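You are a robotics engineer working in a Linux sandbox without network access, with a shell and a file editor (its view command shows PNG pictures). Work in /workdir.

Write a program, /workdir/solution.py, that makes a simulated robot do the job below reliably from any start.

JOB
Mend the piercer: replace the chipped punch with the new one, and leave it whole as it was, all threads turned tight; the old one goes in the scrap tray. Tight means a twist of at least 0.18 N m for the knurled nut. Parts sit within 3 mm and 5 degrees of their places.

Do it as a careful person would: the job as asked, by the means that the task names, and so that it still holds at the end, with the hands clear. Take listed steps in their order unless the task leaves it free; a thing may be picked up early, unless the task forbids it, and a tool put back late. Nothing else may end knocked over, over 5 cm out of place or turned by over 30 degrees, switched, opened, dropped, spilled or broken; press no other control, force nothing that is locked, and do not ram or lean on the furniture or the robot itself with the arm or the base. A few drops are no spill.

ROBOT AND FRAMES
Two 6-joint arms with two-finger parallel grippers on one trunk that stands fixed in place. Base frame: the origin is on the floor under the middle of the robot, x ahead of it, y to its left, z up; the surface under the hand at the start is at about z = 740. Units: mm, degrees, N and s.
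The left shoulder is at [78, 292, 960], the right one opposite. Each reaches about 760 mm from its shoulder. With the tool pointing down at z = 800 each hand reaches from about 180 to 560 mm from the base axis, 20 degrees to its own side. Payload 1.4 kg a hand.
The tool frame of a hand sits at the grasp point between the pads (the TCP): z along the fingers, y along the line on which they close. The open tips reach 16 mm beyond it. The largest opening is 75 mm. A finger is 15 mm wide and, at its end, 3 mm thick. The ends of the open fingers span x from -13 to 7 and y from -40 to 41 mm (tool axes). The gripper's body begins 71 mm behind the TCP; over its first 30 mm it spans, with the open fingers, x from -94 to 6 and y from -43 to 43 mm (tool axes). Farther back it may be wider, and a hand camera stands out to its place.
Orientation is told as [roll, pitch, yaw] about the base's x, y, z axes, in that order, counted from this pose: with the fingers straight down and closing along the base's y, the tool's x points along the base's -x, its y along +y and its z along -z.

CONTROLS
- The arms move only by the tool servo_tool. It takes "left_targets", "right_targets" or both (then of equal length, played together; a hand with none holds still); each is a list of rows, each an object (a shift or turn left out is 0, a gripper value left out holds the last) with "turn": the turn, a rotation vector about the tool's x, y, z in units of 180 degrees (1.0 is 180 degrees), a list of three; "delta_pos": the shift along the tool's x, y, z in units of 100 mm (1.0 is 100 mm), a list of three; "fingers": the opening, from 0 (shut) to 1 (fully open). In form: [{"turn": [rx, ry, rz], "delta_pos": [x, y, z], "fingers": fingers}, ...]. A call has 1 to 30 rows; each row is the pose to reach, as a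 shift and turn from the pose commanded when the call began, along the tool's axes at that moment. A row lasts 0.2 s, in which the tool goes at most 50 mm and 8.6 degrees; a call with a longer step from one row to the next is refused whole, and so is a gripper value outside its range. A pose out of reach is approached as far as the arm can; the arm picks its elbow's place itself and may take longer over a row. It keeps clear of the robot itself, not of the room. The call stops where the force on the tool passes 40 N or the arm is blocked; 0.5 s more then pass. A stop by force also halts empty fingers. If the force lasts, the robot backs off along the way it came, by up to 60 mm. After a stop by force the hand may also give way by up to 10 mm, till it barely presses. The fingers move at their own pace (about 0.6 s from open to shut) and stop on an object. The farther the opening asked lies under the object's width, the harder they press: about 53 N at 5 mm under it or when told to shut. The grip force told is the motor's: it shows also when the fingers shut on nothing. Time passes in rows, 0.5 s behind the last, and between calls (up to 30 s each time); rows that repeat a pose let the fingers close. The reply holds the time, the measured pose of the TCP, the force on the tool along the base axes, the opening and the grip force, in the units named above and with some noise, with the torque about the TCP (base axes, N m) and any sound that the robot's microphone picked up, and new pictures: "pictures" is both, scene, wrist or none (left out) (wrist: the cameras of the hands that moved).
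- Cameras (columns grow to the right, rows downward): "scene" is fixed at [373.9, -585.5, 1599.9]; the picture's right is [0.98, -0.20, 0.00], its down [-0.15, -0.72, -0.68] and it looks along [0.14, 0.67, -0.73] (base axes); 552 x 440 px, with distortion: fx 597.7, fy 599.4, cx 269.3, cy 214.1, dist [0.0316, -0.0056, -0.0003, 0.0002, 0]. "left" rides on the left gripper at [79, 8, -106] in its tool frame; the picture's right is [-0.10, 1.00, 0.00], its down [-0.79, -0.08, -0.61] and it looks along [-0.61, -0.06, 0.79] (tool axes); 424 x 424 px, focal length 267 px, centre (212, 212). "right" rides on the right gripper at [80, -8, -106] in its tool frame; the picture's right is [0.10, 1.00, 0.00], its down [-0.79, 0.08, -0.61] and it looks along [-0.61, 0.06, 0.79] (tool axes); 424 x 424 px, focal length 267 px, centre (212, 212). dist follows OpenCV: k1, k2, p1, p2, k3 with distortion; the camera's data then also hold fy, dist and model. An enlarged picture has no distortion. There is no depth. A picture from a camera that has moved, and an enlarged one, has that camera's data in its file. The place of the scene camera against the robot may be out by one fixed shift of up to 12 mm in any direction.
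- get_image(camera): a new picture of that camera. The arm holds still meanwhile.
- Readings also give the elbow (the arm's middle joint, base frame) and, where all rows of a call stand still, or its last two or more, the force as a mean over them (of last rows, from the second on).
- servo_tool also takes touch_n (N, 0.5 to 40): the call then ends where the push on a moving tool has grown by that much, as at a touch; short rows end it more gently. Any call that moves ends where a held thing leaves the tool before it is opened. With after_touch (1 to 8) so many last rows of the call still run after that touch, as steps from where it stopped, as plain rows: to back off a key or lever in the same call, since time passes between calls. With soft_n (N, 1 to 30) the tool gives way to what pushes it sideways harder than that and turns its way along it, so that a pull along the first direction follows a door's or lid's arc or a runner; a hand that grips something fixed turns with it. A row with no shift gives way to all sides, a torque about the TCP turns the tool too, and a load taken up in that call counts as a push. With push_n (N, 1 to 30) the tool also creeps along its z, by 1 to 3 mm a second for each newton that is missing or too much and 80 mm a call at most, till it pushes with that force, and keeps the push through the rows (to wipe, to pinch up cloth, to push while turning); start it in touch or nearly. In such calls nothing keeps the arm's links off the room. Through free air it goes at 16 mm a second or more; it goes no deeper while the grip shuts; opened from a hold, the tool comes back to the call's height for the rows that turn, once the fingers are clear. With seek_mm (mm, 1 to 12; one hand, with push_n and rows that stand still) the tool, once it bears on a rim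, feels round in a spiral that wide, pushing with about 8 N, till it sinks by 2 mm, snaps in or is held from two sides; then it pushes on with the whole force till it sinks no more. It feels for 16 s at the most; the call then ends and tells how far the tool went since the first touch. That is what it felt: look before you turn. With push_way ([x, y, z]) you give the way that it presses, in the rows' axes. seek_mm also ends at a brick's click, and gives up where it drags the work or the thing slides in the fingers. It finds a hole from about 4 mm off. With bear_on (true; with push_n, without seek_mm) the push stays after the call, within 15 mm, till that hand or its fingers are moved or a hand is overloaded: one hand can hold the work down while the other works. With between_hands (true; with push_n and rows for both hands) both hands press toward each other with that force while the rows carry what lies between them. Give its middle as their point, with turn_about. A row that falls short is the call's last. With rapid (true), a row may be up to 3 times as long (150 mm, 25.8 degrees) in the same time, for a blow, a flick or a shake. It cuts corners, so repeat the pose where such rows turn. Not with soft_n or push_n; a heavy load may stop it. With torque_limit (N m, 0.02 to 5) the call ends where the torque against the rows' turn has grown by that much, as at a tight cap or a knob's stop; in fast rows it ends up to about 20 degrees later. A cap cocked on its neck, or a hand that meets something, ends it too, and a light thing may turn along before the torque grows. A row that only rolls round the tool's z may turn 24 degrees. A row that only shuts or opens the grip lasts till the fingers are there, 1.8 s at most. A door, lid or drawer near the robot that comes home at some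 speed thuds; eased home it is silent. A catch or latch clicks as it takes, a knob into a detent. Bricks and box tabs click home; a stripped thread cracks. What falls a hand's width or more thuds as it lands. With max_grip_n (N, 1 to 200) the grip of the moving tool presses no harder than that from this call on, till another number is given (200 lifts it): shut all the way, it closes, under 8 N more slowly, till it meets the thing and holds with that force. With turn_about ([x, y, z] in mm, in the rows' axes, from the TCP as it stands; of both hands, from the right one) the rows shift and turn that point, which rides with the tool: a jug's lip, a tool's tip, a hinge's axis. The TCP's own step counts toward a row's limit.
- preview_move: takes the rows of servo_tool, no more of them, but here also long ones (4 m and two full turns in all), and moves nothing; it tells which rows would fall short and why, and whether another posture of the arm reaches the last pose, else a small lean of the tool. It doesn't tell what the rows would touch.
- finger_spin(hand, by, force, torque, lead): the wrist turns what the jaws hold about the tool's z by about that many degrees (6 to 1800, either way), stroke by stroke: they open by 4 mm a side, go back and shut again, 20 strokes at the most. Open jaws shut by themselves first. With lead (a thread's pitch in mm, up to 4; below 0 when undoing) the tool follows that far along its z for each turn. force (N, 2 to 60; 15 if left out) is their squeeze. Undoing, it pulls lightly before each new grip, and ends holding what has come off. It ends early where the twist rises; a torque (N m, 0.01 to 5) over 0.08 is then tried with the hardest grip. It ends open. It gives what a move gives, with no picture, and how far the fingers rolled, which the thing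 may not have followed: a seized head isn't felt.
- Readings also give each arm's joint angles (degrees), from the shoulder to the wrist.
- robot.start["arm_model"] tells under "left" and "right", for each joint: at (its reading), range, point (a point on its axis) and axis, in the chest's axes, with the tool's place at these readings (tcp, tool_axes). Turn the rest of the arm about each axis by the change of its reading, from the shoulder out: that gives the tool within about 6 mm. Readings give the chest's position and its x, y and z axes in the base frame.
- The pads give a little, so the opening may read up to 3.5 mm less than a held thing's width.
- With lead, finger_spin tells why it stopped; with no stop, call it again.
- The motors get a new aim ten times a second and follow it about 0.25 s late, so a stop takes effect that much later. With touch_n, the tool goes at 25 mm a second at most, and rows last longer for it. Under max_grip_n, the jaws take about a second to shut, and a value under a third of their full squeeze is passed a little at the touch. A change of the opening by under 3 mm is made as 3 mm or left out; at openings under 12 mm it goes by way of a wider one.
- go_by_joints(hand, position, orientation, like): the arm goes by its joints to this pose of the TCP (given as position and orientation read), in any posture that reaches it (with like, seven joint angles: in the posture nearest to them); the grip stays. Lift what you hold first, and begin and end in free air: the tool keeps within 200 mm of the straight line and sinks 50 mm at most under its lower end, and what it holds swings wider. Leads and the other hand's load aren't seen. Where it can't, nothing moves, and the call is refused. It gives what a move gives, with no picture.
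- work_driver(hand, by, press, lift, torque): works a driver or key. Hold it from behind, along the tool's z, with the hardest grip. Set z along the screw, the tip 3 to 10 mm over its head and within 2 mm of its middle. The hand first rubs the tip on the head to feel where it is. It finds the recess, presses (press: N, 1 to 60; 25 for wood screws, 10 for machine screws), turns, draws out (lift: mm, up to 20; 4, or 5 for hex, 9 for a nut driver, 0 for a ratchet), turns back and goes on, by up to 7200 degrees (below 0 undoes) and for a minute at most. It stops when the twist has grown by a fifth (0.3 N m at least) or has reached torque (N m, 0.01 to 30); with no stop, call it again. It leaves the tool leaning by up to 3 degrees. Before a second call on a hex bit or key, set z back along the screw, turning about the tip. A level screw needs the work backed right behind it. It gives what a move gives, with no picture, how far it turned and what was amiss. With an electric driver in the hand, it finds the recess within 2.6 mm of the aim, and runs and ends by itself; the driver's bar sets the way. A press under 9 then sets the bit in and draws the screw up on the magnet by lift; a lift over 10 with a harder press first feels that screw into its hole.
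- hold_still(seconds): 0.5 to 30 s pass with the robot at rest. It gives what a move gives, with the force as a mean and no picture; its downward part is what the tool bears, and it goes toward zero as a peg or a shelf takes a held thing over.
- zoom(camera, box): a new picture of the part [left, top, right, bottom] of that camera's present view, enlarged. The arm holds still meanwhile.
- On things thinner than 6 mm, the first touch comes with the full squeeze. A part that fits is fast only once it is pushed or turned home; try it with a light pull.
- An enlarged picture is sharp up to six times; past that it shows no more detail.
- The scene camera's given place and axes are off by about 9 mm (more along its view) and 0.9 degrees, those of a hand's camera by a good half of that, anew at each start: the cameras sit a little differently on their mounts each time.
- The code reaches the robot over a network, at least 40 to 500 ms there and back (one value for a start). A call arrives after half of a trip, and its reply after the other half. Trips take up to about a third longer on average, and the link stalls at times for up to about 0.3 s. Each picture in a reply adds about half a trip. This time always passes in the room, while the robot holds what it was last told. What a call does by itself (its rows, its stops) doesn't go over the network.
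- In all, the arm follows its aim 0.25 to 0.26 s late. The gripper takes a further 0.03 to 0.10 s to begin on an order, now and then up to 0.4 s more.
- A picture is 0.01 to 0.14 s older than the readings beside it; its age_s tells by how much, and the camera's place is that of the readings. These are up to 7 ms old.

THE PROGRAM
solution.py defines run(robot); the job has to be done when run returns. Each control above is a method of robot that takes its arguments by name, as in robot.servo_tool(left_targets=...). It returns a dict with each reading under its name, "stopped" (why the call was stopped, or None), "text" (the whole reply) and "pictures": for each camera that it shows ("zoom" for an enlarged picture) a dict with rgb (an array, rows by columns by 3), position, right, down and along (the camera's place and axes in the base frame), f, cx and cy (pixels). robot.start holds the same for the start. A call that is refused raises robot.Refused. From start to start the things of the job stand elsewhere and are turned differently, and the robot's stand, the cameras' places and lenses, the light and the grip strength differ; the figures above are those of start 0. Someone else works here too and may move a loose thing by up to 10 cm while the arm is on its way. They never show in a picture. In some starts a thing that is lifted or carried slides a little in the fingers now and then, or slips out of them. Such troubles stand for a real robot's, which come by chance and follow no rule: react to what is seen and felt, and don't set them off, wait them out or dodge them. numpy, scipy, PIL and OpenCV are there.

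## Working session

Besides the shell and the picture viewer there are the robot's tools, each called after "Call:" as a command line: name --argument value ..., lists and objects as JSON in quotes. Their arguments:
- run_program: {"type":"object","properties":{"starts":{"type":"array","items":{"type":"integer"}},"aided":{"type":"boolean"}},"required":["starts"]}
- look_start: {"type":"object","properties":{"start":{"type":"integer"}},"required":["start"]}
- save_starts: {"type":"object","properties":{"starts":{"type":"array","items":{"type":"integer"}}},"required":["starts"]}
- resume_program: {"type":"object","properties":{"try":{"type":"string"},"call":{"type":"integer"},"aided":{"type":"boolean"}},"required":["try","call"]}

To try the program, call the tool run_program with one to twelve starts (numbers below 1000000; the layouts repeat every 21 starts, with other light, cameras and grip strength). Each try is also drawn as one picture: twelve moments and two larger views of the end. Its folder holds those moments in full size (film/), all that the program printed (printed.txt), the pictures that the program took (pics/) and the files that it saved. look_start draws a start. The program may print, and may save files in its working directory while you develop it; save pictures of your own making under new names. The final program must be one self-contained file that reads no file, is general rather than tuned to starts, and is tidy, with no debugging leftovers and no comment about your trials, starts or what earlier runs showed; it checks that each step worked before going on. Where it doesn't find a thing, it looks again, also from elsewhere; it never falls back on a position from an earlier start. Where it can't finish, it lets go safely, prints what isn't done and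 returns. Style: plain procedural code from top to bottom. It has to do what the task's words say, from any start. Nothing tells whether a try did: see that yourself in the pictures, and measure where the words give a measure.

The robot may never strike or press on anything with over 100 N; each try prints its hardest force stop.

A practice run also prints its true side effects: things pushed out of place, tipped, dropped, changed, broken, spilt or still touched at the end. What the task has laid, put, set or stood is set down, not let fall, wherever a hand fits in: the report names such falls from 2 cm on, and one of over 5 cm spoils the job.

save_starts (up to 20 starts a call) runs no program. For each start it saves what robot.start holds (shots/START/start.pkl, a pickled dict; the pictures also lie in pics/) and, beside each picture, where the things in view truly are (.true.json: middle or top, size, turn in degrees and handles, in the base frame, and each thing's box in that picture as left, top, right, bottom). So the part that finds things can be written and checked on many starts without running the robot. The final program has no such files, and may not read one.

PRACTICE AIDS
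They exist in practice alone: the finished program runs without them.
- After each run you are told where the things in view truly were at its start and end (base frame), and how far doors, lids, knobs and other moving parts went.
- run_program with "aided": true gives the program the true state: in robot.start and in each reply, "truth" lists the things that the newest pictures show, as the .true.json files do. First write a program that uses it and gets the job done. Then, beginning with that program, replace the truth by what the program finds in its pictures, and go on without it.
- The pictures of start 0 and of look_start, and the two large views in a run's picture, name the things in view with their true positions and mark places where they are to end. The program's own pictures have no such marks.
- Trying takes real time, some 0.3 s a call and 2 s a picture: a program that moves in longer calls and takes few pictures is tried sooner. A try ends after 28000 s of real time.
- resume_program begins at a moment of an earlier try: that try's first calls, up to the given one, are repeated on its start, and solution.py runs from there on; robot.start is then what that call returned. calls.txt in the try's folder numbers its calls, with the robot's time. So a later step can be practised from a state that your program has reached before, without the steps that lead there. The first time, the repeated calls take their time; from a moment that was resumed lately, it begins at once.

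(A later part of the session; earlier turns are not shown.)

```bash
cd /workdir; cat src/40_arm* src/50_look*
```

```text
# ---------------------------------------------------------------- the arms

JOINTS = [0, 1, 3, 4, 5, 6]
STIFFNESS = np.array([80e3, 80e3, 80e3, 10e3, 10e3, 10e3])
RUN_UP = np.radians([1.4, 0, 0, 0, 3.2, 2.0])


def read_pose(hand):
    reading = now['reading']
    axes = Rotation.from_euler('xyz', reading[hand + '_orientation'], degrees=True).as_matrix() @ FINGERS_DOWN
    return frame(reading[hand + '_position'], axes)


def opening(hand):
    return now['reading'][hand + '_gripper_width']


def set_up_arm(hand, start):
    model, chest = start['arm_model'][hand], np.array(start['chest position'])
    now[hand] = dict(
        name=hand, at=np.radians(model['at'])[JOINTS], limits=np.radians(model['range'])[JOINTS],
        points=np.array(model['point'])[JOINTS] + chest, axes=unit(np.array(model['axis'])[JOINTS]),
        tool=frame(model['tcp'] + chest, turn(turn_vector(np.transpose(model['tool_axes'])))),
        errors=np.zeros(6), play=np.zeros(6), way=np.zeros(6), aim=read_pose(hand), agreed=False, held=None,
        sag=np.radians([0, -0.25, 0, 0, 0, 0]), drag=np.radians([0.27, 1.1, 0.35, 0.5, 0.5, 0.42]))
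    now[hand]['limits'][2, 0] = np.radians(23)


def forward(hand, joints):
    """The tool's pose in the base frame at these joint angles, and its change with each of them."""
    arm, moved = now[hand], np.eye(4)
    points, axes = np.empty((6, 3)), np.empty((6, 3))
    for k, (point, axis) in enumerate(zip(arm['points'], arm['axes'])):
        points[k], axes[k] = carry(moved, point), moved[:3, :3] @ axis
        swing = turn(axis * (joints[k] - arm['at'][k]))
        moved = moved @ frame(point - swing @ point, swing)
    pose = moved @ arm['tool']
    return pose, np.vstack([np.cross(axes, pose[:3, 3] - points).T, axes.T])


def backward(hand, pose, joints, limits=(-np.inf, np.inf)):
    """The joint angles nearest to those given that put the tool at a pose of the base frame, and what is missed."""
    weights = np.array([1, 1, 1, 100, 100, 100])
    for _ in range(40):
        reached, slopes = forward(hand, joints)
        missed, slopes = outer_gap(reached, pose) * weights, slopes * weights[:, None]
        pull = slopes.T @ missed
        slopes = slopes * ~((joints <= limits[0]) & (pull < 0) | (joints >= limits[1]) & (pull > 0))
        step = np.linalg.solve(slopes.T @ slopes + 20 * np.eye(6), slopes.T @ missed)
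        joints = np.clip(joints + step * 0.35 / max(0.35, np.abs(step).max()), *limits)
        if np.abs(step).max() < 2e-5:
            break
    return joints, np.abs(missed).max()


def read_joints(hand):
    return backward(hand, read_pose(hand), np.radians(now['reading'][hand + '_joint angles'])[JOINTS])[0]


def pose_at(hand, joints):
    """Where the tool truly is at these readings, going by what the hand's camera has seen of the holder."""
    arm = now[hand]
    return inverse(arm['bench']) @ forward(hand, joints + arm['errors'] + arm['play'])[0]


def tool_pose(hand):
    return pose_at(hand, read_joints(hand))


def joints_for(hand, pose, near):
    """The joint readings at which the tool truly has this pose, or comes nearest to it, and what is missed."""
    arm = now[hand]
    off = arm['errors'] + arm['play']
    joints, missed = backward(hand, arm['bench'] @ pose, near + off, arm['limits'].T + off + np.radians([[3], [-3]]))
    return joints - off, missed


def learn_arm(hand, seen, doubt):
    """Takes in a sighting of the tool's true pose, with its covariance along the bench's axes.

    It refines the joints' lasting errors and the bench's place before this arm; the rest is put down to play.
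    """
    arm, joints = now[hand], read_joints(hand)
    bench_axes = np.kron(np.eye(2), arm['bench'][:3, :3])
    looseness = np.diag(np.radians([0.25, 0.25, 0.35, 0.35, 0.25, 0.25]) ** 2)
    doubt = bench_axes @ doubt @ bench_axes.T
    pose, slopes = forward(hand, joints + arm['errors'])
    by_bench = np.zeros((6, 4))
    by_bench[:3, :3], by_bench[:, 3] = np.eye(3), np.r_[np.cross(UP, pose[:3, 3] - arm['bench'][:3, 3]), UP]
    by_all, noise = np.c_[slopes, -by_bench], slopes @ looseness @ slopes.T + doubt
    gain = arm['doubt'] @ by_all.T @ np.linalg.inv(by_all @ arm['doubt'] @ by_all.T + noise + spread(0.5, 0.5, 0.5, 0.2, 0.2, 0.2))
    change = gain @ outer_gap(pose, arm['bench'] @ seen)
    arm['doubt'] = arm['doubt'] - gain @ by_all @ arm['doubt']
    arm['errors'] = arm['errors'] + change[:6]
    arm['bench'] = nudge(frame(change[6:9]) @ arm['bench'], np.r_[0, 0, 0, UP * change[9]])
    pose, slopes = forward(hand, joints + arm['errors'])
    arm['play'] = looseness @ slopes.T @ np.linalg.solve(noise, outer_gap(pose, arm['bench'] @ seen))


def between(start, end, stride, angle):
    """Even steps from start to end, of at most stride mm and angle degrees."""
    step = gap(start, end)
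    count = int(np.ceil(max(1, np.linalg.norm(step[:3]) / stride, np.degrees(np.linalg.norm(step[3:])) / angle)))
    return [nudge(start, step * k / count) for k in range(1, count + 1)]


def aim_for(hand, joints, way=0):
    """The aim at which the joints come to these readings, against their sag, their load and the drag of going that way."""
    arm = now[hand]
    load = forward(hand, joints)[1][2] * arm['held']['weight'] / STIFFNESS if arm['held'] else 0
    return forward(hand, joints + arm['sag'] + load + way * arm['drag'])[0]


def agree_aim(hand):
    """Rows count from the robot's last aim, so this sets that aim to the one that is kept here. Needs free air."""
    arm = now[hand]
    angles = Rotation.from_matrix(arm['aim'][:3, :3] @ FINGERS_DOWN).as_euler('xyz', degrees=True)
    try:
        now['reading'] = now['robot'].go_by_joints(hand=hand, position=arm['aim'][:3, 3].tolist(), orientation=angles.tolist(),
                                                   like=list(now['reading'][hand + '_joint angles']))
        arm.update(way=np.zeros(6), agreed=True)
    except now['robot'].Refused:
        arm['agreed'] = False


def check_load(hand):
    """Notices if the held thing has left the fingers."""
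    thing = now[hand]['held']
    if thing and opening(hand) < thing['width'] - 5:
        thing['pose'], now[hand]['held'] = tool_pose(hand) @ thing['grip'], None
        raise Missed('the %s has slipped' % thing['name'])


def send(hand, aims, width=None, **options):
    """Plays aims, poses of the base frame, one a row; says whether they were played as given."""
    arm = now[hand]
    aims = [pose for start, end in zip([arm['aim']] + aims, aims) for pose in between(start, end, 48, 8.4)]
    fingers = {} if width is None else {'fingers': float(np.clip(width / 75, 0, 1))}
    for first in range(0, len(aims), 30):
        part = aims[first:first + 30]
        steps = [gap(arm['aim'], pose) for pose in part]
        rows = [{'delta_pos': (step[:3] / 100).tolist(), 'turn': (step[3:] / np.pi).tolist(), **fingers} for step in steps]
        now['reading'] = now['robot'].servo_tool(**{hand + '_targets': rows}, **options)
        cut_short = now['reading']['stopped'] or 'out of reach' in now['reading']['text']
        arm.update(dict(aim=read_pose(hand), way=np.zeros(6), agreed=False) if cut_short else dict(aim=part[-1]))
        check_load(hand)
        if cut_short:
            return False
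    return True


def follow(hand, poses, width=None, trust=0.3):
    """Leads the tool through true poses, one a row.

    What a joint falls short at the end is learnt with that trust; it is 0 for a move that may touch something.
    """
    arm = now[hand]
    joints = turning = read_joints(hand)
    aims, way, run = [], arm['way'], np.zeros(6)
    for pose in poses:
        joints = joints_for(hand, pose, joints)[0]
        step = (joints - turning) * (np.abs(joints - turning) > np.radians(0.15))
        run = np.where(step * way < 0, 0, run) + np.abs(step)
        way, turning = np.where(step, np.sign(step), way), turning + step
        aims.append(aim_for(hand, joints, way))
    arm['way'] = way
    if send(hand, aims + aims[-1:], width) and trust and joints[2] > np.radians(32):
        short = np.clip(joints - read_joints(hand), -0.02, 0.02) * (run > np.radians(0.8))
        arm['sag'] = np.clip(arm['sag'] + trust * short, -0.03, 0.03)
        arm['drag'] = np.clip(arm['drag'] + 0.1 * short * way, 0.002, 0.03)
        dbg2('short', np.degrees(joints - read_joints(hand)), way * (run > np.radians(0.8)), 'sag', np.degrees(arm['sag']), 'drag', np.degrees(arm['drag']), 'q3 %.0f' % np.degrees(joints[2]))


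def sink(hand, pose, end=0, clear=8, trust=0.5):
    """Comes straight down from well above a pose, to end mm over it. With friction, that repeats better than a short move.

    The joints that have no part in the descent run up from one side, and are at rest from clear mm over the pose on.
    """
    joints, path = read_joints(hand), []
    for z in np.arange(clear + 28, end - 1, -4):
        joints = joints_for(hand, raised(pose, z), joints)[0]
        path.append(pose_at(hand, joints - RUN_UP * np.clip((z - clear) / 16, 0, 1)))
    start = tool_pose(hand)
    free = raised(start, max(0.0, pose[2, 3] + clear - start[2, 3]))
    follow(hand, between(start, free, 8, 7) + between(free, path[0], 12, 5) + path, trust=trust)


def relax(hand):
    """Aims at where the tool is, so that it presses on nothing."""
    now[hand]['way'] = np.zeros(6)
    send(hand, [aim_for(hand, read_joints(hand))])


def move(hand, *poses, stride=30.0, **options):
    """Goes through true poses in straight lines, and eases off toward the last."""
    stops = [tool_pose(hand), *poses]
    path = [pose for start, end in zip(stops, stops[1:]) for pose in between(start, end, stride, 7)]
    ease = gap(path[-1], ([stops[0]] + path)[-2])
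    if np.linalg.norm(ease[:3]) > 6 or np.linalg.norm(ease[3:]) > np.radians(3):
        path[-1:] = [nudge(path[-1], ease * share) for share in (0.5, 0.25, 0.08, 0)]
    follow(hand, path, **options)


def set_fingers(hand, width, **options):
    send(hand, [now[hand]['aim']], width, **options)


def hand_pose(point, yaw, tilt):
    """The tool pose that has the middle of the fingertips at a point, facing yaw and leaning forward by tilt."""
    axes = tipped(yaw, -tilt) @ FINGERS_DOWN
    return frame(np.asarray(point, float) - axes @ (0, 0, 16), axes)


def heading(hand, point):
    """The yaw that faces from the hand's shoulder to a point."""
    arm = now[hand]
    x, y, _ = np.asarray(point, float) - carry(inverse(arm['bench']), arm['points'][0])
    return np.degrees(np.arctan2(y, x))


def posture(hand, pose):
    """The degrees of room that the tightest joint has at a pose (below 0 if out of reach), and the elbow's bend."""
    arm = now[hand]
    side = np.sign(arm['axes'][0][2])
    facing = heading(hand, pose[:3, 3])
    near = np.radians([side * facing, 50, 65, 50, 90, side * ((facing - yaw_of(pose) + 180) % 360 - 180)])
    joints, missed = joints_for(hand, pose, near)
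    room = np.degrees(np.minimum(joints - arm['limits'][:, 0], arm['limits'][:, 1] - joints)) - 3
    return -missed if missed > 0.5 else room.min(), np.degrees(joints[2])


# ---------------------------------------------------------------- things on the bench

def edge_points(things):
    return np.vstack([carry(pose, outline(solids, np.array([-400.0, 0, 200]))[:, :3]) for solids, pose in things])


def extent(thing, pose):
    """The lowest and the highest corner of the box round a thing."""
    points = carry(pose, thing['points'])
    return np.array([points.min(0), points.max(0)])


def resting(thing, spot, axes):
    """The pose with these axes that has a thing's middle over a spot, and its lowest point on it."""
    low, high = extent(thing, frame(axes=axes))
    return frame(np.subtract(spot, np.r_[(low + high)[:2] / 2, low[2]]), axes)


def settled(thing, pose):
    """A pose without the slight lean that a fit gives a thing on its foot or its head. A round thing gets its y level."""
    lean = lean_of(pose)
    if lean < (12 if thing['round'] else 4):
        return frame(pose[:3, 3], tipped(yaw_of(pose), 0))
    if not thing['round']:
        return pose
    if lean > 160:
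        return frame(pose[:3, 3], tipped(yaw_of(pose), 180))
    return frame(pose[:3, 3], tipped(np.degrees(np.arctan2(pose[1, 2], pose[0, 2])), lean))


def things_at(places, leave_out=None):
    return [(thing['solids'], thing['pose']) for thing in now['things'].values() if thing['place'] in places and thing is not leave_out]


def standing(leave_out=None):
    """The bench and all that is known to stand on it, as (solids, pose)."""
    return [(BENCH, np.eye(4)), (HOLDER, np.eye(4))] + things_at(('holder', 'loose'), leave_out)


# ---------------------------------------------------------------- looking

def camera_in_tool(hand, picture):
    """The camera's given pose in the tool frame, from a picture that came with the present reading."""
    axes = turn(turn_vector(np.c_[picture['right'], picture['down'], picture['along']]))
    return inverse(read_pose(hand)) @ frame(picture['position'], axes)


def take_picture(hand, points=None, most=2):
    """A picture of the hand's camera; with points of the tool frame, enlarged by up to most times to show just them."""
    arm, robot = now[hand], now['robot']
    now['reading'] = robot.hold_still(seconds=0.5)
    if points is None:
        return robot.get_image(camera=hand)['pictures'][hand]
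    pixels = project(arm['lens'], carry(inverse(arm['camera']), points))
    size = np.array(arm['lens']['rgb'].shape[1::-1])
    half = np.clip(np.ptp(pixels, axis=0).max() / 2, size.min() / 2 / most, size.min() / 2)
    middle = np.clip((pixels.min(0) + pixels.max(0)) / 2, half, size - half)
    return robot.zoom(camera=hand, box=[int(edge) for edge in np.r_[middle - half, middle + half]])['pictures']['zoom']


def find_fingertips(hand):
    """Finds how the camera truly sits on the hand, from the open fingertips in its picture."""
    arm = now[hand]
    picture = take_picture(hand, [(x, y, z) for x, z in ((20, 25), (-40, -10)) for y in (-56, 56)])
    tips, given = [(finger_tips(opening(hand)), np.eye(4))], inverse(arm['camera'])
    found = fit(picture, tips, [frame((0, 0, depth)) @ given for depth in (-10, 0, 10)], [], firm(6, 6, 6, 0.03, 0.03, 0.03), 12, 6)
    if found['score'] > 0.55:
        arm['camera'] = inverse(found['pose'])
    return found['score'] > 0.55


def in_front(hand, leave_out=None):
    """The gripper and what it holds, in the camera's frame."""
    tool, held = inverse(now[hand]['camera']), now[hand]['held']
    return [(gripper(opening(hand)), tool)] + ([(held['solids'], tool @ held['grip'])] if held and held is not leave_out else [])


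def bench_in_camera(hand):
    return inverse(tool_pose(hand) @ now[hand]['camera'])


def sight_holder(hand, picture, doubt):
    """Corrects the hand's pose by the holder as a picture shows it; doubt is how far off the pose may be."""
    firmness, view = firm(2 * doubt, 2 * doubt, 2 * doubt, doubt / 4, doubt / 4, doubt / 4), bench_in_camera(hand)
    others = in_front(hand) + placed([(BENCH, np.eye(4))] + things_at(['loose']), view)
    found = fit(picture, [(HOLDER, np.eye(4))] + things_at(['holder']), [view], others, firmness, 1.5 * doubt, 2 if doubt < 10 else 5)
    if found['score'] < 0.5 or found['count'] < 120:
        return False
    seen = inverse(now[hand]['camera'] @ found['pose'])
    lever = np.eye(6)
    lever[:3, 3:] = np.cross(np.eye(3), seen[:3, 3]).T
    learn_arm(hand, seen, lever @ np.linalg.inv(found['information'] + firmness) @ lever.T)
    now[hand]['seen from'] = read_pose(hand)
    return True


def look(hand):
    """Takes a picture, and corrects the hand's pose if it shows the holder."""
    arm, picture = now[hand], take_picture(hand)
    since = gap(arm['seen from'], read_pose(hand))
    doubt = min(20, 4 + 0.07 * np.linalg.norm(since[:3]) + 6 * np.linalg.norm(since[3:]))
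    arm['sighted'] = sight_holder(hand, picture, doubt) or doubt < 14 and sight_holder(hand, picture, 20)
    return picture


def sight(hand, picture, thing, guesses, firmness, reach=0.0, tries=2):
    """The pose of a thing near one of some guesses, as a picture shows it, and the score of that."""
    view = bench_in_camera(hand)
    others = in_front(hand, thing) + placed(standing(thing), view)
    found = fit(picture, [(thing['solids'], np.eye(4))], [view @ guess for guess in guesses], others, firmness, reach, tries)
    return inverse(view) @ found['pose'], found['score'] * min(1, found['count'] / 40)


def sight_grip(hand):
    """Finds how the held thing sits in the fingers; it may have slid down in them."""
    thing, up = now[hand]['held'], tool_pose(hand)[2, :3]
    grips = [frame(-slide * up) @ thing['grip'] for slide in (0, 8, 16, 24)]
    points, axes = np.vstack([carry(grip, thing['points']) for grip in grips[:3]]), np.kron(np.eye(2), thing['grip'][:3, :3])
    picture = take_picture(hand, np.vstack([points - 6, points + 6]))
    guesses = [tool_pose(hand) @ grip for grip in grips]
    pose, score = sight(hand, picture, thing, guesses[:1], axes.T @ firm(5, 2, 5, 1, 4, 1) @ axes, 6)
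    if score < 0.6:
        slid, better = sight(hand, picture, thing, guesses, axes.T @ firm(9, 3, 9, 2, 10, 2) @ axes, 10, 6)
        pose, score = (slid, better) if better > max(FOUND, score + 0.15) else (pose, score)
    dbg2('grip', score, gap(thing['grip'], inverse(tool_pose(hand)) @ pose))
    if score > SEEN:
        thing['grip'] = inverse(tool_pose(hand)) @ pose


def likeness(image, colour):
    """How much each pixel's hue is like that of a colour, from 0 to 1."""
    shares = (image + 6) / (image + 6).sum(2, keepdims=True) - np.divide(colour, sum(colour))
    return np.exp(-0.5 * (shares ** 2).sum(2) / 0.07 ** 2).astype(np.float32)


def mean_at(picture, image, points):
    return (sample(image, project(picture, points))[..., 0] * in_picture(picture, points)).mean(1)


def search_holder(hand, picture):
    """Searches a wide view for the holder's yellow rim round its grey top, and puts the bench frame there."""
    arm, image = now[hand], smooth(picture, 0.8)
    base = inverse(arm['bench'] @ tool_pose(hand) @ arm['camera'])
    rim = [(x, y, 8) for x in (-39, 39) for y in range(-100, 101, 10)] + [(x, y, 8) for x in range(-30, 31, 10) for y in (-103, 103)]
    top = [(x, y, 25) for x in (-18, 18) for y in range(-70, 71, 14)]
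    yellow = cv2.GaussianBlur(cv2.dilate(likeness(image, PAINT), np.ones((7, 7))), (0, 0), 2)
    grey = cv2.GaussianBlur(likeness(image, STEEL), (0, 0), 2)
    spots = np.array([(x, y, arm['bench'][2, 3]) for x in range(380, 680, 5) for y in range(-300, 300, 5)], float)
    tries = []
    for yaw in range(-45, 46, 3):
        score = np.prod([mean_at(picture, match, carry(base, spots[:, None] + carry(upright(0, 0, 0, yaw), points)))
                         for match, points in ((yellow, rim), (grey, top))], 0)
        tries.append((score.max(), yaw, spots[score.argmax()]))
    _, yaw, spot = max(tries, key=lambda tried: tried[0])
    before, arm['bench'] = arm['bench'], upright(*spot, yaw)
    arm['sighted'] = sight_holder(hand, picture, 16)
    if not arm['sighted']:
        arm['bench'] = before
    return arm['sighted']


def oddness(hand, picture, thing):
    """Compares every fourth pixel with what is known to be there, apart from a thing.

    It gives those pixels, the points and colours that are expected there, and how odd each pixel is, from 0 to 1.
    """
    pixels = np.stack(np.meshgrid(*[np.arange(1.5, length, 4) for length in picture['rgb'].shape[1::-1]]), -1)
    hits, expected = cast(picture, in_front(hand) + placed(standing(thing), bench_in_camera(hand)), pixels.reshape(-1, 2))
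    image, odd = sample(smooth(picture, 1.0), pixels), np.ones(pixels.shape[:2], np.float32)
    kinds = np.unique(np.round(12 * unit(expected)), axis=0, return_inverse=True)[1].reshape(odd.shape)
    for kind in np.unique(kinds):
        usual, near = np.median(image[kinds == kind], axis=0), cv2.dilate(np.uint8(kinds == kind), np.ones((5, 5))) > 0
        odd[near] = np.minimum(odd[near], np.linalg.norm(relative(image[near] - usual, (image[near] + usual) / 2), axis=1))
    return pixels.reshape(-1, 2), hits, expected.reshape(image.shape), odd ** 2 / (odd ** 2 + ODD ** 2)


def stands_out(hand, picture, thing, pose):
    """How odd the pixels are, on average, that a thing covers at a pose."""
    pixels, hits, _, odd = oddness(hand, picture, thing)
    covered = cast(picture, [(thing['solids'], bench_in_camera(hand) @ pose)], pixels)[0][:, 2] < hits[:, 2]
    return odd.ravel()[covered].sum() / (covered.sum() + 20)


def likely_places(hand, picture, thing):
    """Where a wide view shows a thing's colour, with nothing else to account for it, and where the thing was last.

    Each place is a pose of the thing, on the bench or on what stands there.
    """
    view, colour, (_, hits, expected, odd) = bench_in_camera(hand), thing['solids'][0]['colour'], oddness(hand, picture, thing)
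    spots = carry(inverse(view), hits)
    odd *= 1 - 0.6 * cv2.dilate(likeness(expected, colour), np.ones((3, 3)))
    odd *= np.interp(carry(now[hand]['bench'], spots)[:, 0], (REACH - 20, REACH + 20), (1, 0.2)).reshape(odd.shape)
    match = cv2.resize(odd, picture['rgb'].shape[1::-1]) * likeness(smooth(picture, 1.0), colour)
    match = cv2.GaussianBlur(match, (0, 0), 1.5) - cv2.GaussianBlur(match, (0, 0), 0.5 * np.ptp(thing['points'], axis=0).max())
    spots = spots[(np.abs(spots) < (240, 520, PLATE_TOP + 1)).all(1)]
    if not len(spots):
        return []
    points = thing['points'][::len(thing['points']) // 30]
    points = points - 4 * unit(points - points.mean(0))
    stances = [resting(thing, (0, 0, 0), tipped(yaw, lean)) for yaw, lean in thing['stances']]
    scores = np.array([mean_at(picture, match, carry(view, spots[:, None] + carry(stance, points))) for stance in stances])
    away = np.linalg.norm(spots[:, :2] - extent(thing, thing['pose']).mean(0)[:2], axis=1)
    scores, places = scores / (1 + (away / 250) ** 2), []
    while len(places) < 4 and scores.max() > 0.03:
        stance, spot = np.unravel_index(scores.argmax(), scores.shape)
        dbg2('place', spots[spot], scores.max())
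        scores[:, np.linalg.norm(spots - spots[spot], axis=1) < 35] = 0
        places.append(frame(spots[spot]) @ stances[stance])
    return places + [resting(thing, spots[away.argmin()], tipped(yaw_of(thing['pose']), 0))] * int(away.min() < 30)


def tumbled(hand, thing, place):
    """The ways that a thing may lie, each on the same support as a place and in line with it from the hand's camera."""
    box = extent(thing, place)
    ray = box.mean(0) - (tool_pose(hand) @ now[hand]['camera'])[:3, 3]
    poses = [resting(thing, (*box.mean(0)[:2], box[0, 2]), tipped(yaw_of(place), 0) @ axes) for axes in thing['tumbles']]
    return [frame((ray / ray[2] - UP) * (extent(thing, pose) - box).mean(0)[2]) @ pose for pose in poses]


def is_taken(thing, pose):
    """Whether a pose puts a thing where a like one is known to be."""
    taken = [(0, y, PUNCH_TOP - 28) for y in POCKETS if y]
    taken += [extent(other, other['pose']).mean(0) for other in now['things'].values()
              if other is not thing and other['round'] and other['place']]
    return thing['round'] and np.linalg.norm(taken - extent(thing, pose).mean(0), axis=1).min() < 13


def search(hand, picture, thing, strictness):
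    """Searches a wide view for a loose thing by its colour, and then enlarged ones by its edges, whichever way it lies."""
    best, lean = strictness * thing['least'], 15 if len(thing['tumbles']) > 1 else 0.5
    for place in likely_places(hand, picture, thing):
        guesses = tumbled(hand, thing, place)
        closer = take_picture(hand, carry(inverse(tool_pose(hand)), carry(place, thing['points'] + 35 * unit(thing['points'] - thing['points'].mean(0)))), 4)
        pose, score = sight(hand, closer, thing, guesses, firm(10, 10, 3, lean, lean, 0.1 if thing['round'] else 10), 16, 3 + len(guesses) // 2)
        score *= stands_out(hand, closer, thing, pose)
        dbg('search', thing['name'], round(score, 2), 'from', place[:3, 3], 'at', extent(thing, pose).mean(0), 'lean %.0f' % lean_of(pose))
        if score > best and not is_taken(thing, pose):
            best = score
            thing.update(place='loose', pose=settled(thing, pose))
        if best > 1.3 * thing['least']:
            break
```

```bash
cd /workdir; cat src/60_reach* src/70_handle*
```

```text
# ---------------------------------------------------------------- getting about

def side_of(hand):
    return 1 if hand == 'left' else -1


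def tip_height(pose):
    return carry(pose, [(-6.5, 0, 16), (6.5, 0, 16)])[:, 2].min()


def body_height(pose):
    return carry(pose, HAND_CORNERS)[:, 2].min()


def aloft(hand, pose):
    """The pose, raised till the hand and its load pass over everything."""
    held = now[hand]['held']
    lowest = min(tip_height(pose), body_height(pose), extent(held, pose @ held['grip'])[0, 2] if held else np.inf)
    tallest = max(PUNCH_TOP, edge_points(standing())[:, 2].max())
    return raised(pose, max(0.0, tallest + 18 - lowest))


def rise(hand, goal=None):
    """Lifts the hand straight up to a goal, or else till it is clear of everything."""
    goal = aloft(hand, tool_pose(hand)) if goal is None else goal
    for _ in range(3):
        if goal[2, 3] - tool_pose(hand)[2, 3] > 5:
            move(hand, goal, stride=8)
    if not now[hand]['agreed'] and not now[hand]['held']:
        agree_aim(hand)


def park(hand):
    if not now[hand]['parked']:
        rise(hand)
        move(hand, hand_pose((-190, 330 * side_of(hand), 200), -10 * side_of(hand), 5), stride=40)
    now[hand]['parked'] = True


def travel(hand, pose, width=None):
    """Brings the hand to a place above a pose, with the other hand out of the way."""
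    park(HANDS[hand == 'left'])
    now[hand]['parked'] = False
    rise(hand)
    move(hand, aloft(hand, pose), width=width)


def skimming(thing, pose, points, floor):
    """The lowest pose, straight over or under the one given, at which a held thing and the hand safely pass points."""
    near = cKDTree(carry(pose, thing['points'])[:, :2]).query(points[:, :2], distance_upper_bound=MARGIN)[0] < MARGIN
    pose = raised(pose, points[near, 2].max(initial=floor) + MARGIN - extent(thing, pose)[0, 2])
    while min(clearance(pose @ inverse(thing['grip']), thing['width'], points), body_height(pose @ inverse(thing['grip']))) < 7:
        pose = raised(pose, 4)
    return pose


def convey(hand, target, floor):
    """Carries the held thing to a place over a target. It stays low, so it goes round the holder rather than over it."""
    park(HANDS[hand == 'left'])
    thing, points, now[hand]['parked'] = now[hand]['held'], edge_points(standing()), False
    start, paths = tool_pose(hand) @ thing['grip'], []
    for corners in ([], [start], [target], [start, target]):
        stops = [start] + [frame((LANE - corner[0, 3], 0, 0)) @ corner for corner in corners] + [target]
        path = [start] + [pose for ends in zip(stops, stops[1:]) for pose in between(*ends, 10, 5)]
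        paths.append([skimming(thing, pose, points, floor) for pose in path])
    path = min(paths, key=lambda path: sum((extent(thing, pose)[0, 2] + 12) ** 2 for pose in path))
    heights, rows = np.array([pose[2, 3] for pose in path]), np.arange(len(path))
    lifts = (heights - 12 * np.maximum(np.abs(rows[:, None] - rows) - 1, 0)).max(1) - heights
    path = [raised(pose, lift) @ inverse(thing['grip']) for pose, lift in zip(path, lifts)]
    dbg2('convey', [(int(p[0, 3]), int(p[1, 3]), int(extent(thing, p @ thing['grip'])[0, 2])) for p in path[::3]])
    rise(hand, path[0])
    move(hand, *path[1:])


def view_pose(hand, x, y):
    """A pose from which the hand's camera sees the bench round a spot, past the fingers."""
    facing = heading(hand, (x, y, 0))
    for tilt in range(10, 41, 5):
        slant, pose = np.radians(tilt + 18), hand_pose((0, 0, 0), facing, tilt)
        eye = carry(upright(x, y, 0, facing), (-320 * np.sin(slant), 0, 320 * np.cos(slant)))
        pose = frame(eye - (pose @ now[hand]['camera'])[:3, 3]) @ pose
        if posture(hand, pose)[0] > 10:
            break
    return pose


# ---------------------------------------------------------------- choosing hands and grips

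def clearance(pose, width, points):
    """How near the gripper and its camera come to points."""
    points = carry(inverse(pose), points[points[:, 2] > tip_height(pose)])
    return min((points @ solid['planes'][:, :3].T + solid['planes'][:, 3]).max(1).min(initial=99)
               for solid in gripper(width) + [HAND_CAMERA])


def ease(hand, pose, width, points, lift=88):
    """How easily the hand takes a pose and rises from it: 1 is with room to spare all round, below 0 not at all.

    A stretched arm is hard to place, so it counts for less.
    """
    room, elbow = posture(hand, pose)
    return min(room / 10, np.interp(elbow, (26, 44, 58, 80), (0, 0.4, 0.85, 1)), 0.6 + posture(hand, raised(pose, lift))[0] / 15,
               (clearance(pose, width, points) - 1) / 6, (body_height(pose) - 5) / 10)


def easiest(hand, thing, poses, grip, points):
    """Among poses of a thing, the one at which a hand holds it most easily with a grip: that ease and that pose."""
    tools = [pose @ inverse(grip) for pose in poses]
    aside = [abs((yaw_of(tool) - heading(hand, tool[:3, 3]) + 180) % 360 - 180) for tool in tools]
    best, chosen = -99.0, poses[0]
    for k in np.argsort(aside):
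        if aside[k] < 135 and body_height(tools[k]) > 0 and best < 1 - aside[k] / 400:
            value = ease(hand, tools[k], thing['width'] + SPARE, points) - aside[k] / 400
            best, chosen = (value, poses[k]) if value > best else (best, chosen)
    return best, chosen


def grip_of(thing, tilt, across=0, lean=0):
    """The pose in the tool frame of a thing that leans so, when the hand takes it leaning by tilt."""
    pose = frame(axes=tipped(0, lean))
    point = carry(pose, (0, 0, thing['waist']))
    point[2] = max(point[2] - thing['bite'], extent(thing, pose)[0, 2] + 1) + 6 * abs(np.sin(np.radians(tilt)))
    return inverse(hand_pose(point, across, tilt)) @ pose


def plan_move(thing, targets):
    """The best way to take a thing to one of some targets: its ease, the hand, the grip, and the thing's pose as that grip meets it."""
    points, pose, best = edge_points(standing(thing)), thing['pose'], (-np.inf,)
    lean = lean_of(pose) if thing['round'] else 0
    on_end = thing['round'] and not 10 < lean < 170
    starts = [pose @ upright(0, 0, 0, yaw) for yaw in range(0, 360, 15)] if on_end else [pose]
    sides = [-90, 90] if not thing['round'] else [0] if lean < 10 else [0, 180]
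    for tilt in sorted(range(10 if lean_of(pose) < 1 else -40, 46, 5), key=lambda tilt: abs(tilt - 10)):
        cost = abs(tilt - 10) / 150
        for hand, across in itertools.product(HANDS, sides):
            grip = grip_of(thing, tilt, across, lean)
            here, start = easiest(hand, thing, starts, grip, points)
            if here - cost > best[0]:
                value = min(here, easiest(hand, thing, targets, grip, points)[0]) - cost
                best = (value, hand, grip, start) if value > best[0] else best
    return best


def room_round(thing, points, shifts):
    """How far points of a thing, shifted in each of some ways, are from all else as seen from above, up to what the fingers need."""
    points = shifts[:, None, :2] + points[::3, :2]
    sides = [ConvexHull(edge_points([other])[:, :2]).equations for other in standing(thing)[1:]]
    return np.min([(points @ side[:, :2].T + side[:, 2]).max(2).min(1, initial=35) for side in sides], 0)


def free_spot(thing, x, y):
    """The spot on the board that is nearest to (x, y) and has room for a thing."""
    spots = np.array([(x, y, 0.0) for x in range(-135, 100, 10) for y in range(-240, 241, 10)])
    return spots[np.argmin(np.linalg.norm(spots - (x, y, 0), axis=1) - 20 * room_round(thing, thing['points'], spots))]


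def ways_to_rest(thing, spots, lean):
    return [resting(thing, spot, tipped(yaw, lean)) for spot in spots for yaw in range(0, 360 if thing['round'] else 1, 15)]


def on_the_holder(thing):
    """At its seat; a punch not with the hand facing along the holder, as the thin ones would hide it."""
    poses = ways_to_rest(thing, [thing['seat'][:3, 3]], 0)
    return [pose for pose in poses if thing['solids'] is NUT or abs(pose[1, 0]) < 0.9]


def in_the_tray(thing):
    tray = now['things']['tray']
    locate(tray)
    return ways_to_rest(thing, [(*tray['pose'][:2, 3], 4)], 0 if lean_of(thing['pose']) < 45 else 95)


def aside(thing):
    """Upright on the near strip of the board, where both hands reach well."""
    return ways_to_rest(thing, [free_spot(thing, *thing['aside'])], 0)


def work_spots(thing):
    return [free_spot(thing, x, y) for x in (-120, -50) for y in (-230, -130, 130, 230)]


def stood_up(thing):
    """So nearly upright that the thing rights itself."""
    return ways_to_rest(thing, work_spots(thing), 9)


def laid_down(thing):
    return ways_to_rest(thing, work_spots(thing), 96)


def laid_ready(thing):
    """Lying so that a hand can lean far enough to stand it up from there."""
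    poses, points = laid_down(thing), edge_points(standing(thing))
    grips = [grip_of(thing, 42, 180, 96), grip_of(thing, -38, 0, 96)]
    eases = [max(easiest(hand, thing, [pose], grip, points)[0] for hand in HANDS for grip in grips) for pose in poses]
    return [pose for pose, value in zip(poses, eases) if value > max(eases) - 0.25]

# ---------------------------------------------------------------- finding things

def survey(hand):
    """Finds the hand's camera on the hand and the holder on the bench, from one place after another."""
    arm = now[hand]
    for x, y in ((10, 40), (40, 140), (0, -80), (-50, 60), (-20, 200), (30, 0)):
        travel(hand, view_pose(hand, x, y * side_of(hand)), 75)
        arm['calibrated'] = arm['calibrated'] or find_fingertips(hand)
        if arm['calibrated'] and search_holder(hand, take_picture(hand)):
            return
    raise Stuck('the %s hand does not see the punch holder' % hand)


def in_view(hand, picture, thing):
    """Whether a picture would show most of a thing, if it stood where it was last seen."""
    points = carry(bench_in_camera(hand) @ thing['pose'], thing['points'][::5])
    free = cast(picture, in_front(hand), project(picture, points))[0][:, 2] == FAR
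    return (in_picture(picture, points) & free).mean() > 0.8


def confirm(hand, picture, thing, reach):
    """Whether a picture shows a thing about where it should be; if so, its pose is corrected."""
    guess, turning = thing['pose'].copy(), 0.1 if thing['round'] else 8
    firmness = firm(8, 8, 2, 0.5, 0.5, turning) if lean_of(guess) < 1 else firm(6, 6, 6, 6, 6, turning)
    if thing['place'] == 'holder':
        guess[:2, 3], firmness = thing['seat'][:2, 3], firm(thing['play'], thing['play'], 5, 0.5, 0.5, min(turning, 1))
        reach *= not now[hand]['sighted']
    pose, score = sight(hand, picture, thing, [guess], firmness, reach)
    dbg2('confirm', thing['name'], round(score, 2), pose[:3, 3], 'lean %.0f' % lean_of(pose))
    if score > SEEN:
        thing['pose'] = settled(thing, pose)
    return score > SEEN


def expect(hand, thing, reach):
    if not confirm(hand, look(hand), thing, reach):
        raise Missed('the %s is not where it was' % thing['name'])


def search_seat(hand, picture, thing):
    """Searches a picture for a missing part on the holder, where it belongs."""
    guesses = [raised(thing['seat'], height) for height in thing['heights']]
    pose, score = sight(hand, picture, thing, guesses, firm(thing['play'], thing['play'], 2, 0.5, 0.5, 1), tries=3)
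    dbg('on seat?', thing['name'], round(score, 2), pose[:3, 3])
    if score > FOUND and np.linalg.norm([gap(guess, pose)[:3] for guess in guesses], axis=1).min() < 3.5:
        thing.update(place='holder', pose=settled(thing, pose))


def review(hand, picture, strictness=1.0):
    """Searches a picture for the things that are missing, or are no longer where they were."""
    for thing in now['things'].values():
        moved = thing['place'] == 'loose' and in_view(hand, picture, thing) and not confirm(hand, picture, thing, 12)
        if not thing['place'] and thing['near seat'] and now[hand]['sighted']:
            search_seat(hand, picture, thing)
        if moved or not thing['place']:
            search(hand, picture, thing, strictness)


def locate(thing):
    """Looks for a thing whose place is not known: where it was last, then all over the bench, then less strictly."""
    last = np.clip(thing['pose'][:2, 3], (-120, -380), (120, 380))
    spots = [(x, y) for x in (60, -80) for y in (-330, -190, -70, 70, 190, 330)]
    spots = sorted([last] + spots, key=lambda spot: np.linalg.norm(last - spot))
    for (x, y), strictness in [(spot, 1.0) for spot in spots] + [(spot, 0.7) for spot in spots[:5]]:
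        if thing['place']:
            break
        hand = min(HANDS, key=lambda hand: abs(heading(hand, (x, y, 0))) + 360 * bool(now[hand]['held']))
        travel(hand, view_pose(hand, x, y), 75)
        picture = look(hand)
        if not now[hand]['sighted'] and abs(y) < 100:
            search_holder(hand, picture)
        review(hand, picture, strictness)
    if not thing['place']:
        raise Stuck('the %s is not to be found' % thing['name'])


# ---------------------------------------------------------------- taking and putting

def shut_on(hand, thing, grip):
    """Shuts the fingers on a thing that stands between them; the pads set it square and in their middle."""
    set_fingers(hand, 0, max_grip_n=200)
    if not -4 < opening(hand) - thing['width'] < 2:
        set_fingers(hand, thing['width'] + SPARE)
        raise Missed('the fingers have not got the %s' % thing['name'])
    seen = inverse(tool_pose(hand)) @ thing['pose']
    thing['grip'] = frame(axes=turn(np.cross(seen[:3, :3] @ grip[1, :3], (0, 1, 0)))) @ seen
    thing['grip'][1, 3] = 0
    thing['place'], thing['cramped'], now[hand]['held'] = 'hand', False, thing


def let_go(hand, place):
    thing, now[hand]['held'] = now[hand]['held'], None
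    thing.update(place=place, pose=settled(thing, tool_pose(hand) @ thing['grip']))
    relax(hand)
    set_fingers(hand, thing['width'] + SPARE)


def headroom(thing, grip):
    """How far the fingers have to rise from a grip to pass over the thing."""
    return max(4.0, extent(thing, thing['pose'])[1, 2] - tip_height(thing['pose'] @ inverse(grip)))


def close_in(hand, thing, grip, near):
    """Corrects the place of the open fingers till they are that near to a grip."""
    for attempt in range(8):
        expect(hand, thing, 6)
        goal = thing['pose'] @ inverse(grip)
        off = outer_gap(goal, tool_pose(hand))
        dbg2('close in', off[:3], np.degrees(off[3:]))
        if max(np.hypot(*off[:2]) / 1.3, abs(off[2])) < near + 0.7 * max(0, attempt - 3):
            return
        sink(hand, goal, clear=headroom(thing, grip))
        if now['reading']['stopped']:
            break
    thing['cramped'] = True
    raise Missed('the fingers do not get round the %s' % thing['name'])


def reach_for(hand, thing, grip):
    """Brings the open fingers round a thing, looking on the way."""
    travel(hand, thing['pose'] @ inverse(grip), thing['width'] + SPARE)
    expect(hand, thing, 14)
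    move(hand, raised(thing['pose'] @ inverse(grip), headroom(thing, grip) + 14), stride=8)
    close_in(hand, thing, grip, 2.0)


def rake(thing):
    """Drags a thing to where it is easier to take, with the shut fingertips on its middle."""
    own, points = carry(thing['pose'], thing['points']), edge_points(standing(thing))
    ways = np.array([turn(UP * angle) @ (length, 0, 0) for angle in np.radians(range(0, 360, 30)) for length in (18, 45)])
    room = sum(room_round(thing, own, share * ways) for share in (0.3, 0.6, 1))
    way, top = ways[np.argmax(room - 0.2 * ways[:, 0])], extent(thing, thing['pose']).mean(0)
    top[2] = own[np.linalg.norm(own[:, :2] - top[:2], axis=1) < 14, 2].max() + 9
    tools = [(hand, hand_pose(top, heading(hand, top) + aside, tilt)) for tilt in range(10, 61, 10) for aside in (0, -30, 30, -60, 60) for hand in HANDS]
    hand, tool = max(tools, key=lambda tried: min(0.8, ease(*tried, thing['width'] + SPARE, points)))
    grip = inverse(tool) @ thing['pose']
    dbg('rake', thing['name'], hand, way, 'ease %.2f' % ease(hand, tool, thing['width'] + SPARE, points))
    reach_for(hand, thing, grip)
    set_fingers(hand, 0, max_grip_n=20)
    pressing = raised(thing['pose'] @ inverse(grip), -24)
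    move(hand, pressing, stride=3, trust=0)
    pressing = frame(way) @ pressing
    move(hand, pressing, stride=3, trust=0)
    lag = np.clip(outer_gap(tool_pose(hand), pressing)[:3], -25, 25) * (1, 1, 0)
    follow(hand, between(pressing, frame(lag) @ pressing, 3, 1), trust=0)
    thing.update(pose=frame(way) @ thing['pose'], cramped=False)
    raise Missed('the %s has been raked free' % thing['name'])


def load_off(hand, target):
    """How far the held thing is from a target."""
    return outer_gap(target, tool_pose(hand) @ now[hand]['held']['grip'])[:3]


def lower(hand, target, beyond):
    """Lowers the held thing straight down onto a target, aiming somewhat beyond it."""
    goal = target @ inverse(now[hand]['held']['grip'])
    follow(hand, [raised(goal, z) for z in np.arange(-beyond, max(0.0, load_off(hand, target)[2]), 3)[::-1]], trust=0)


def fit_in(hand, thing, target):
    """Brings the held thing over its place on the holder and fits it there; says whether it is down.

    Strokes that stop over the rim show how far the arm is off, and the next is aimed against that. One that goes on
    and is held up, bears lightly; after that the aim is varied, too. The plate hides the holder, so it looks from beside it.
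    """
    rim = raised(target, thing['rim'] - target[2, 3])
    hides, shift, end, misses, snags = thing['solids'] is PLATE, np.zeros(3), 4, 0, 0
    for stroke in range(14):
        if hides and (stroke == 0 or misses and end < 0):
            sink(hand, frame(shift - (50, 0, 0)) @ rim @ inverse(thing['grip']), 4, trust=0.5 * (stroke == 0))
            look(hand)
            sight_grip(hand)
        vary = frame(min(2.0, 0.5 * misses) * np.array([np.cos(2.4 * misses), np.sin(2.4 * misses), 0]) * (misses > 1))
        sink(hand, frame(shift) @ vary @ rim @ inverse(thing['grip']), end, trust=0)
        lag = load_off(hand, vary @ raised(rim, end))
        if not hides:
            look(hand)
            sight_grip(hand)
        off = load_off(hand, rim)
        dbg('stroke', thing['name'], end, 'lag', lag, 'off', off, 'F', now['reading'][hand + '_force'])
        if end < 0 and off[2] < -4:
            for beyond in (8, 20):
                lower(hand, frame(shift) @ target, beyond)
                dbg('home', load_off(hand, target), now['reading'][hand + '_force'])
                if load_off(hand, target)[2] < 2.5:
                    return True
        else:
            shift -= np.clip(lag, -6, 6) * (1, 1, end > 0) * (0.5 if stroke else 0.9)
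        misses, snags = misses + (end < 0), snags + (end > 0 and off[2] > 9)
        if snags > 2:
            break
        end = -12 if np.hypot(*off[:2]) < 3.5 and abs(off[2]) < 9 else 4
    return False


def set_down(hand, thing, target):
    """Lowers the held thing till the board or the tray bears it; says whether it does."""
    move(hand, raised(target, 14) @ inverse(thing['grip']), stride=8)
    for beyond in (10, 20, 30):
        lower(hand, target, beyond)
        dbg('set down', load_off(hand, target), now['reading'][hand + '_force'])
        if load_off(hand, target)[2] > 5 - beyond:
            return True
    return False


def put(hand, thing, destination):
    """Takes the held thing to its destination and lets go of it there; says whether it has, or still holds it.

    A thing that does not go onto its seat is then bound aside, for a new grip.
    """
    on_holder, tray = destination is on_the_holder, now['things']['tray']
    target = easiest(hand, thing, destination(thing), thing['grip'], edge_points(standing()))[1]
    thing['near seat'] = thing['near seat'] or on_holder
    convey(hand, target, TRAY_TOP if destination is in_the_tray else 0)
    picture = look(hand)
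    sight_grip(hand)
    if not on_holder:
        if destination is in_the_tray and not confirm(hand, picture, tray, 12):
            tray['place'] = None
            return False
        review(hand, picture)
        if min(np.linalg.norm(gap(target, pose)[:3]) for pose in destination(thing)) > 15:
            return False
        if not set_down(hand, thing, target):
            return False
    elif not fit_in(hand, thing, target):
        thing['bound for'] = aside
        return False
    let_go(hand, 'holder' if on_holder else 'loose')
    thing['near seat'] = on_holder
    rise(hand)
    expect(hand, thing, 8)
    dbg('put', thing['name'], thing['place'], thing['pose'][:3, 3], 'lean %.0f' % lean_of(thing['pose']))
    if on_holder and abs(thing['pose'][2, 3] - target[2, 3]) > 4:
        raise Missed('the %s is not down on its seat' % thing['name'])
    return True
```

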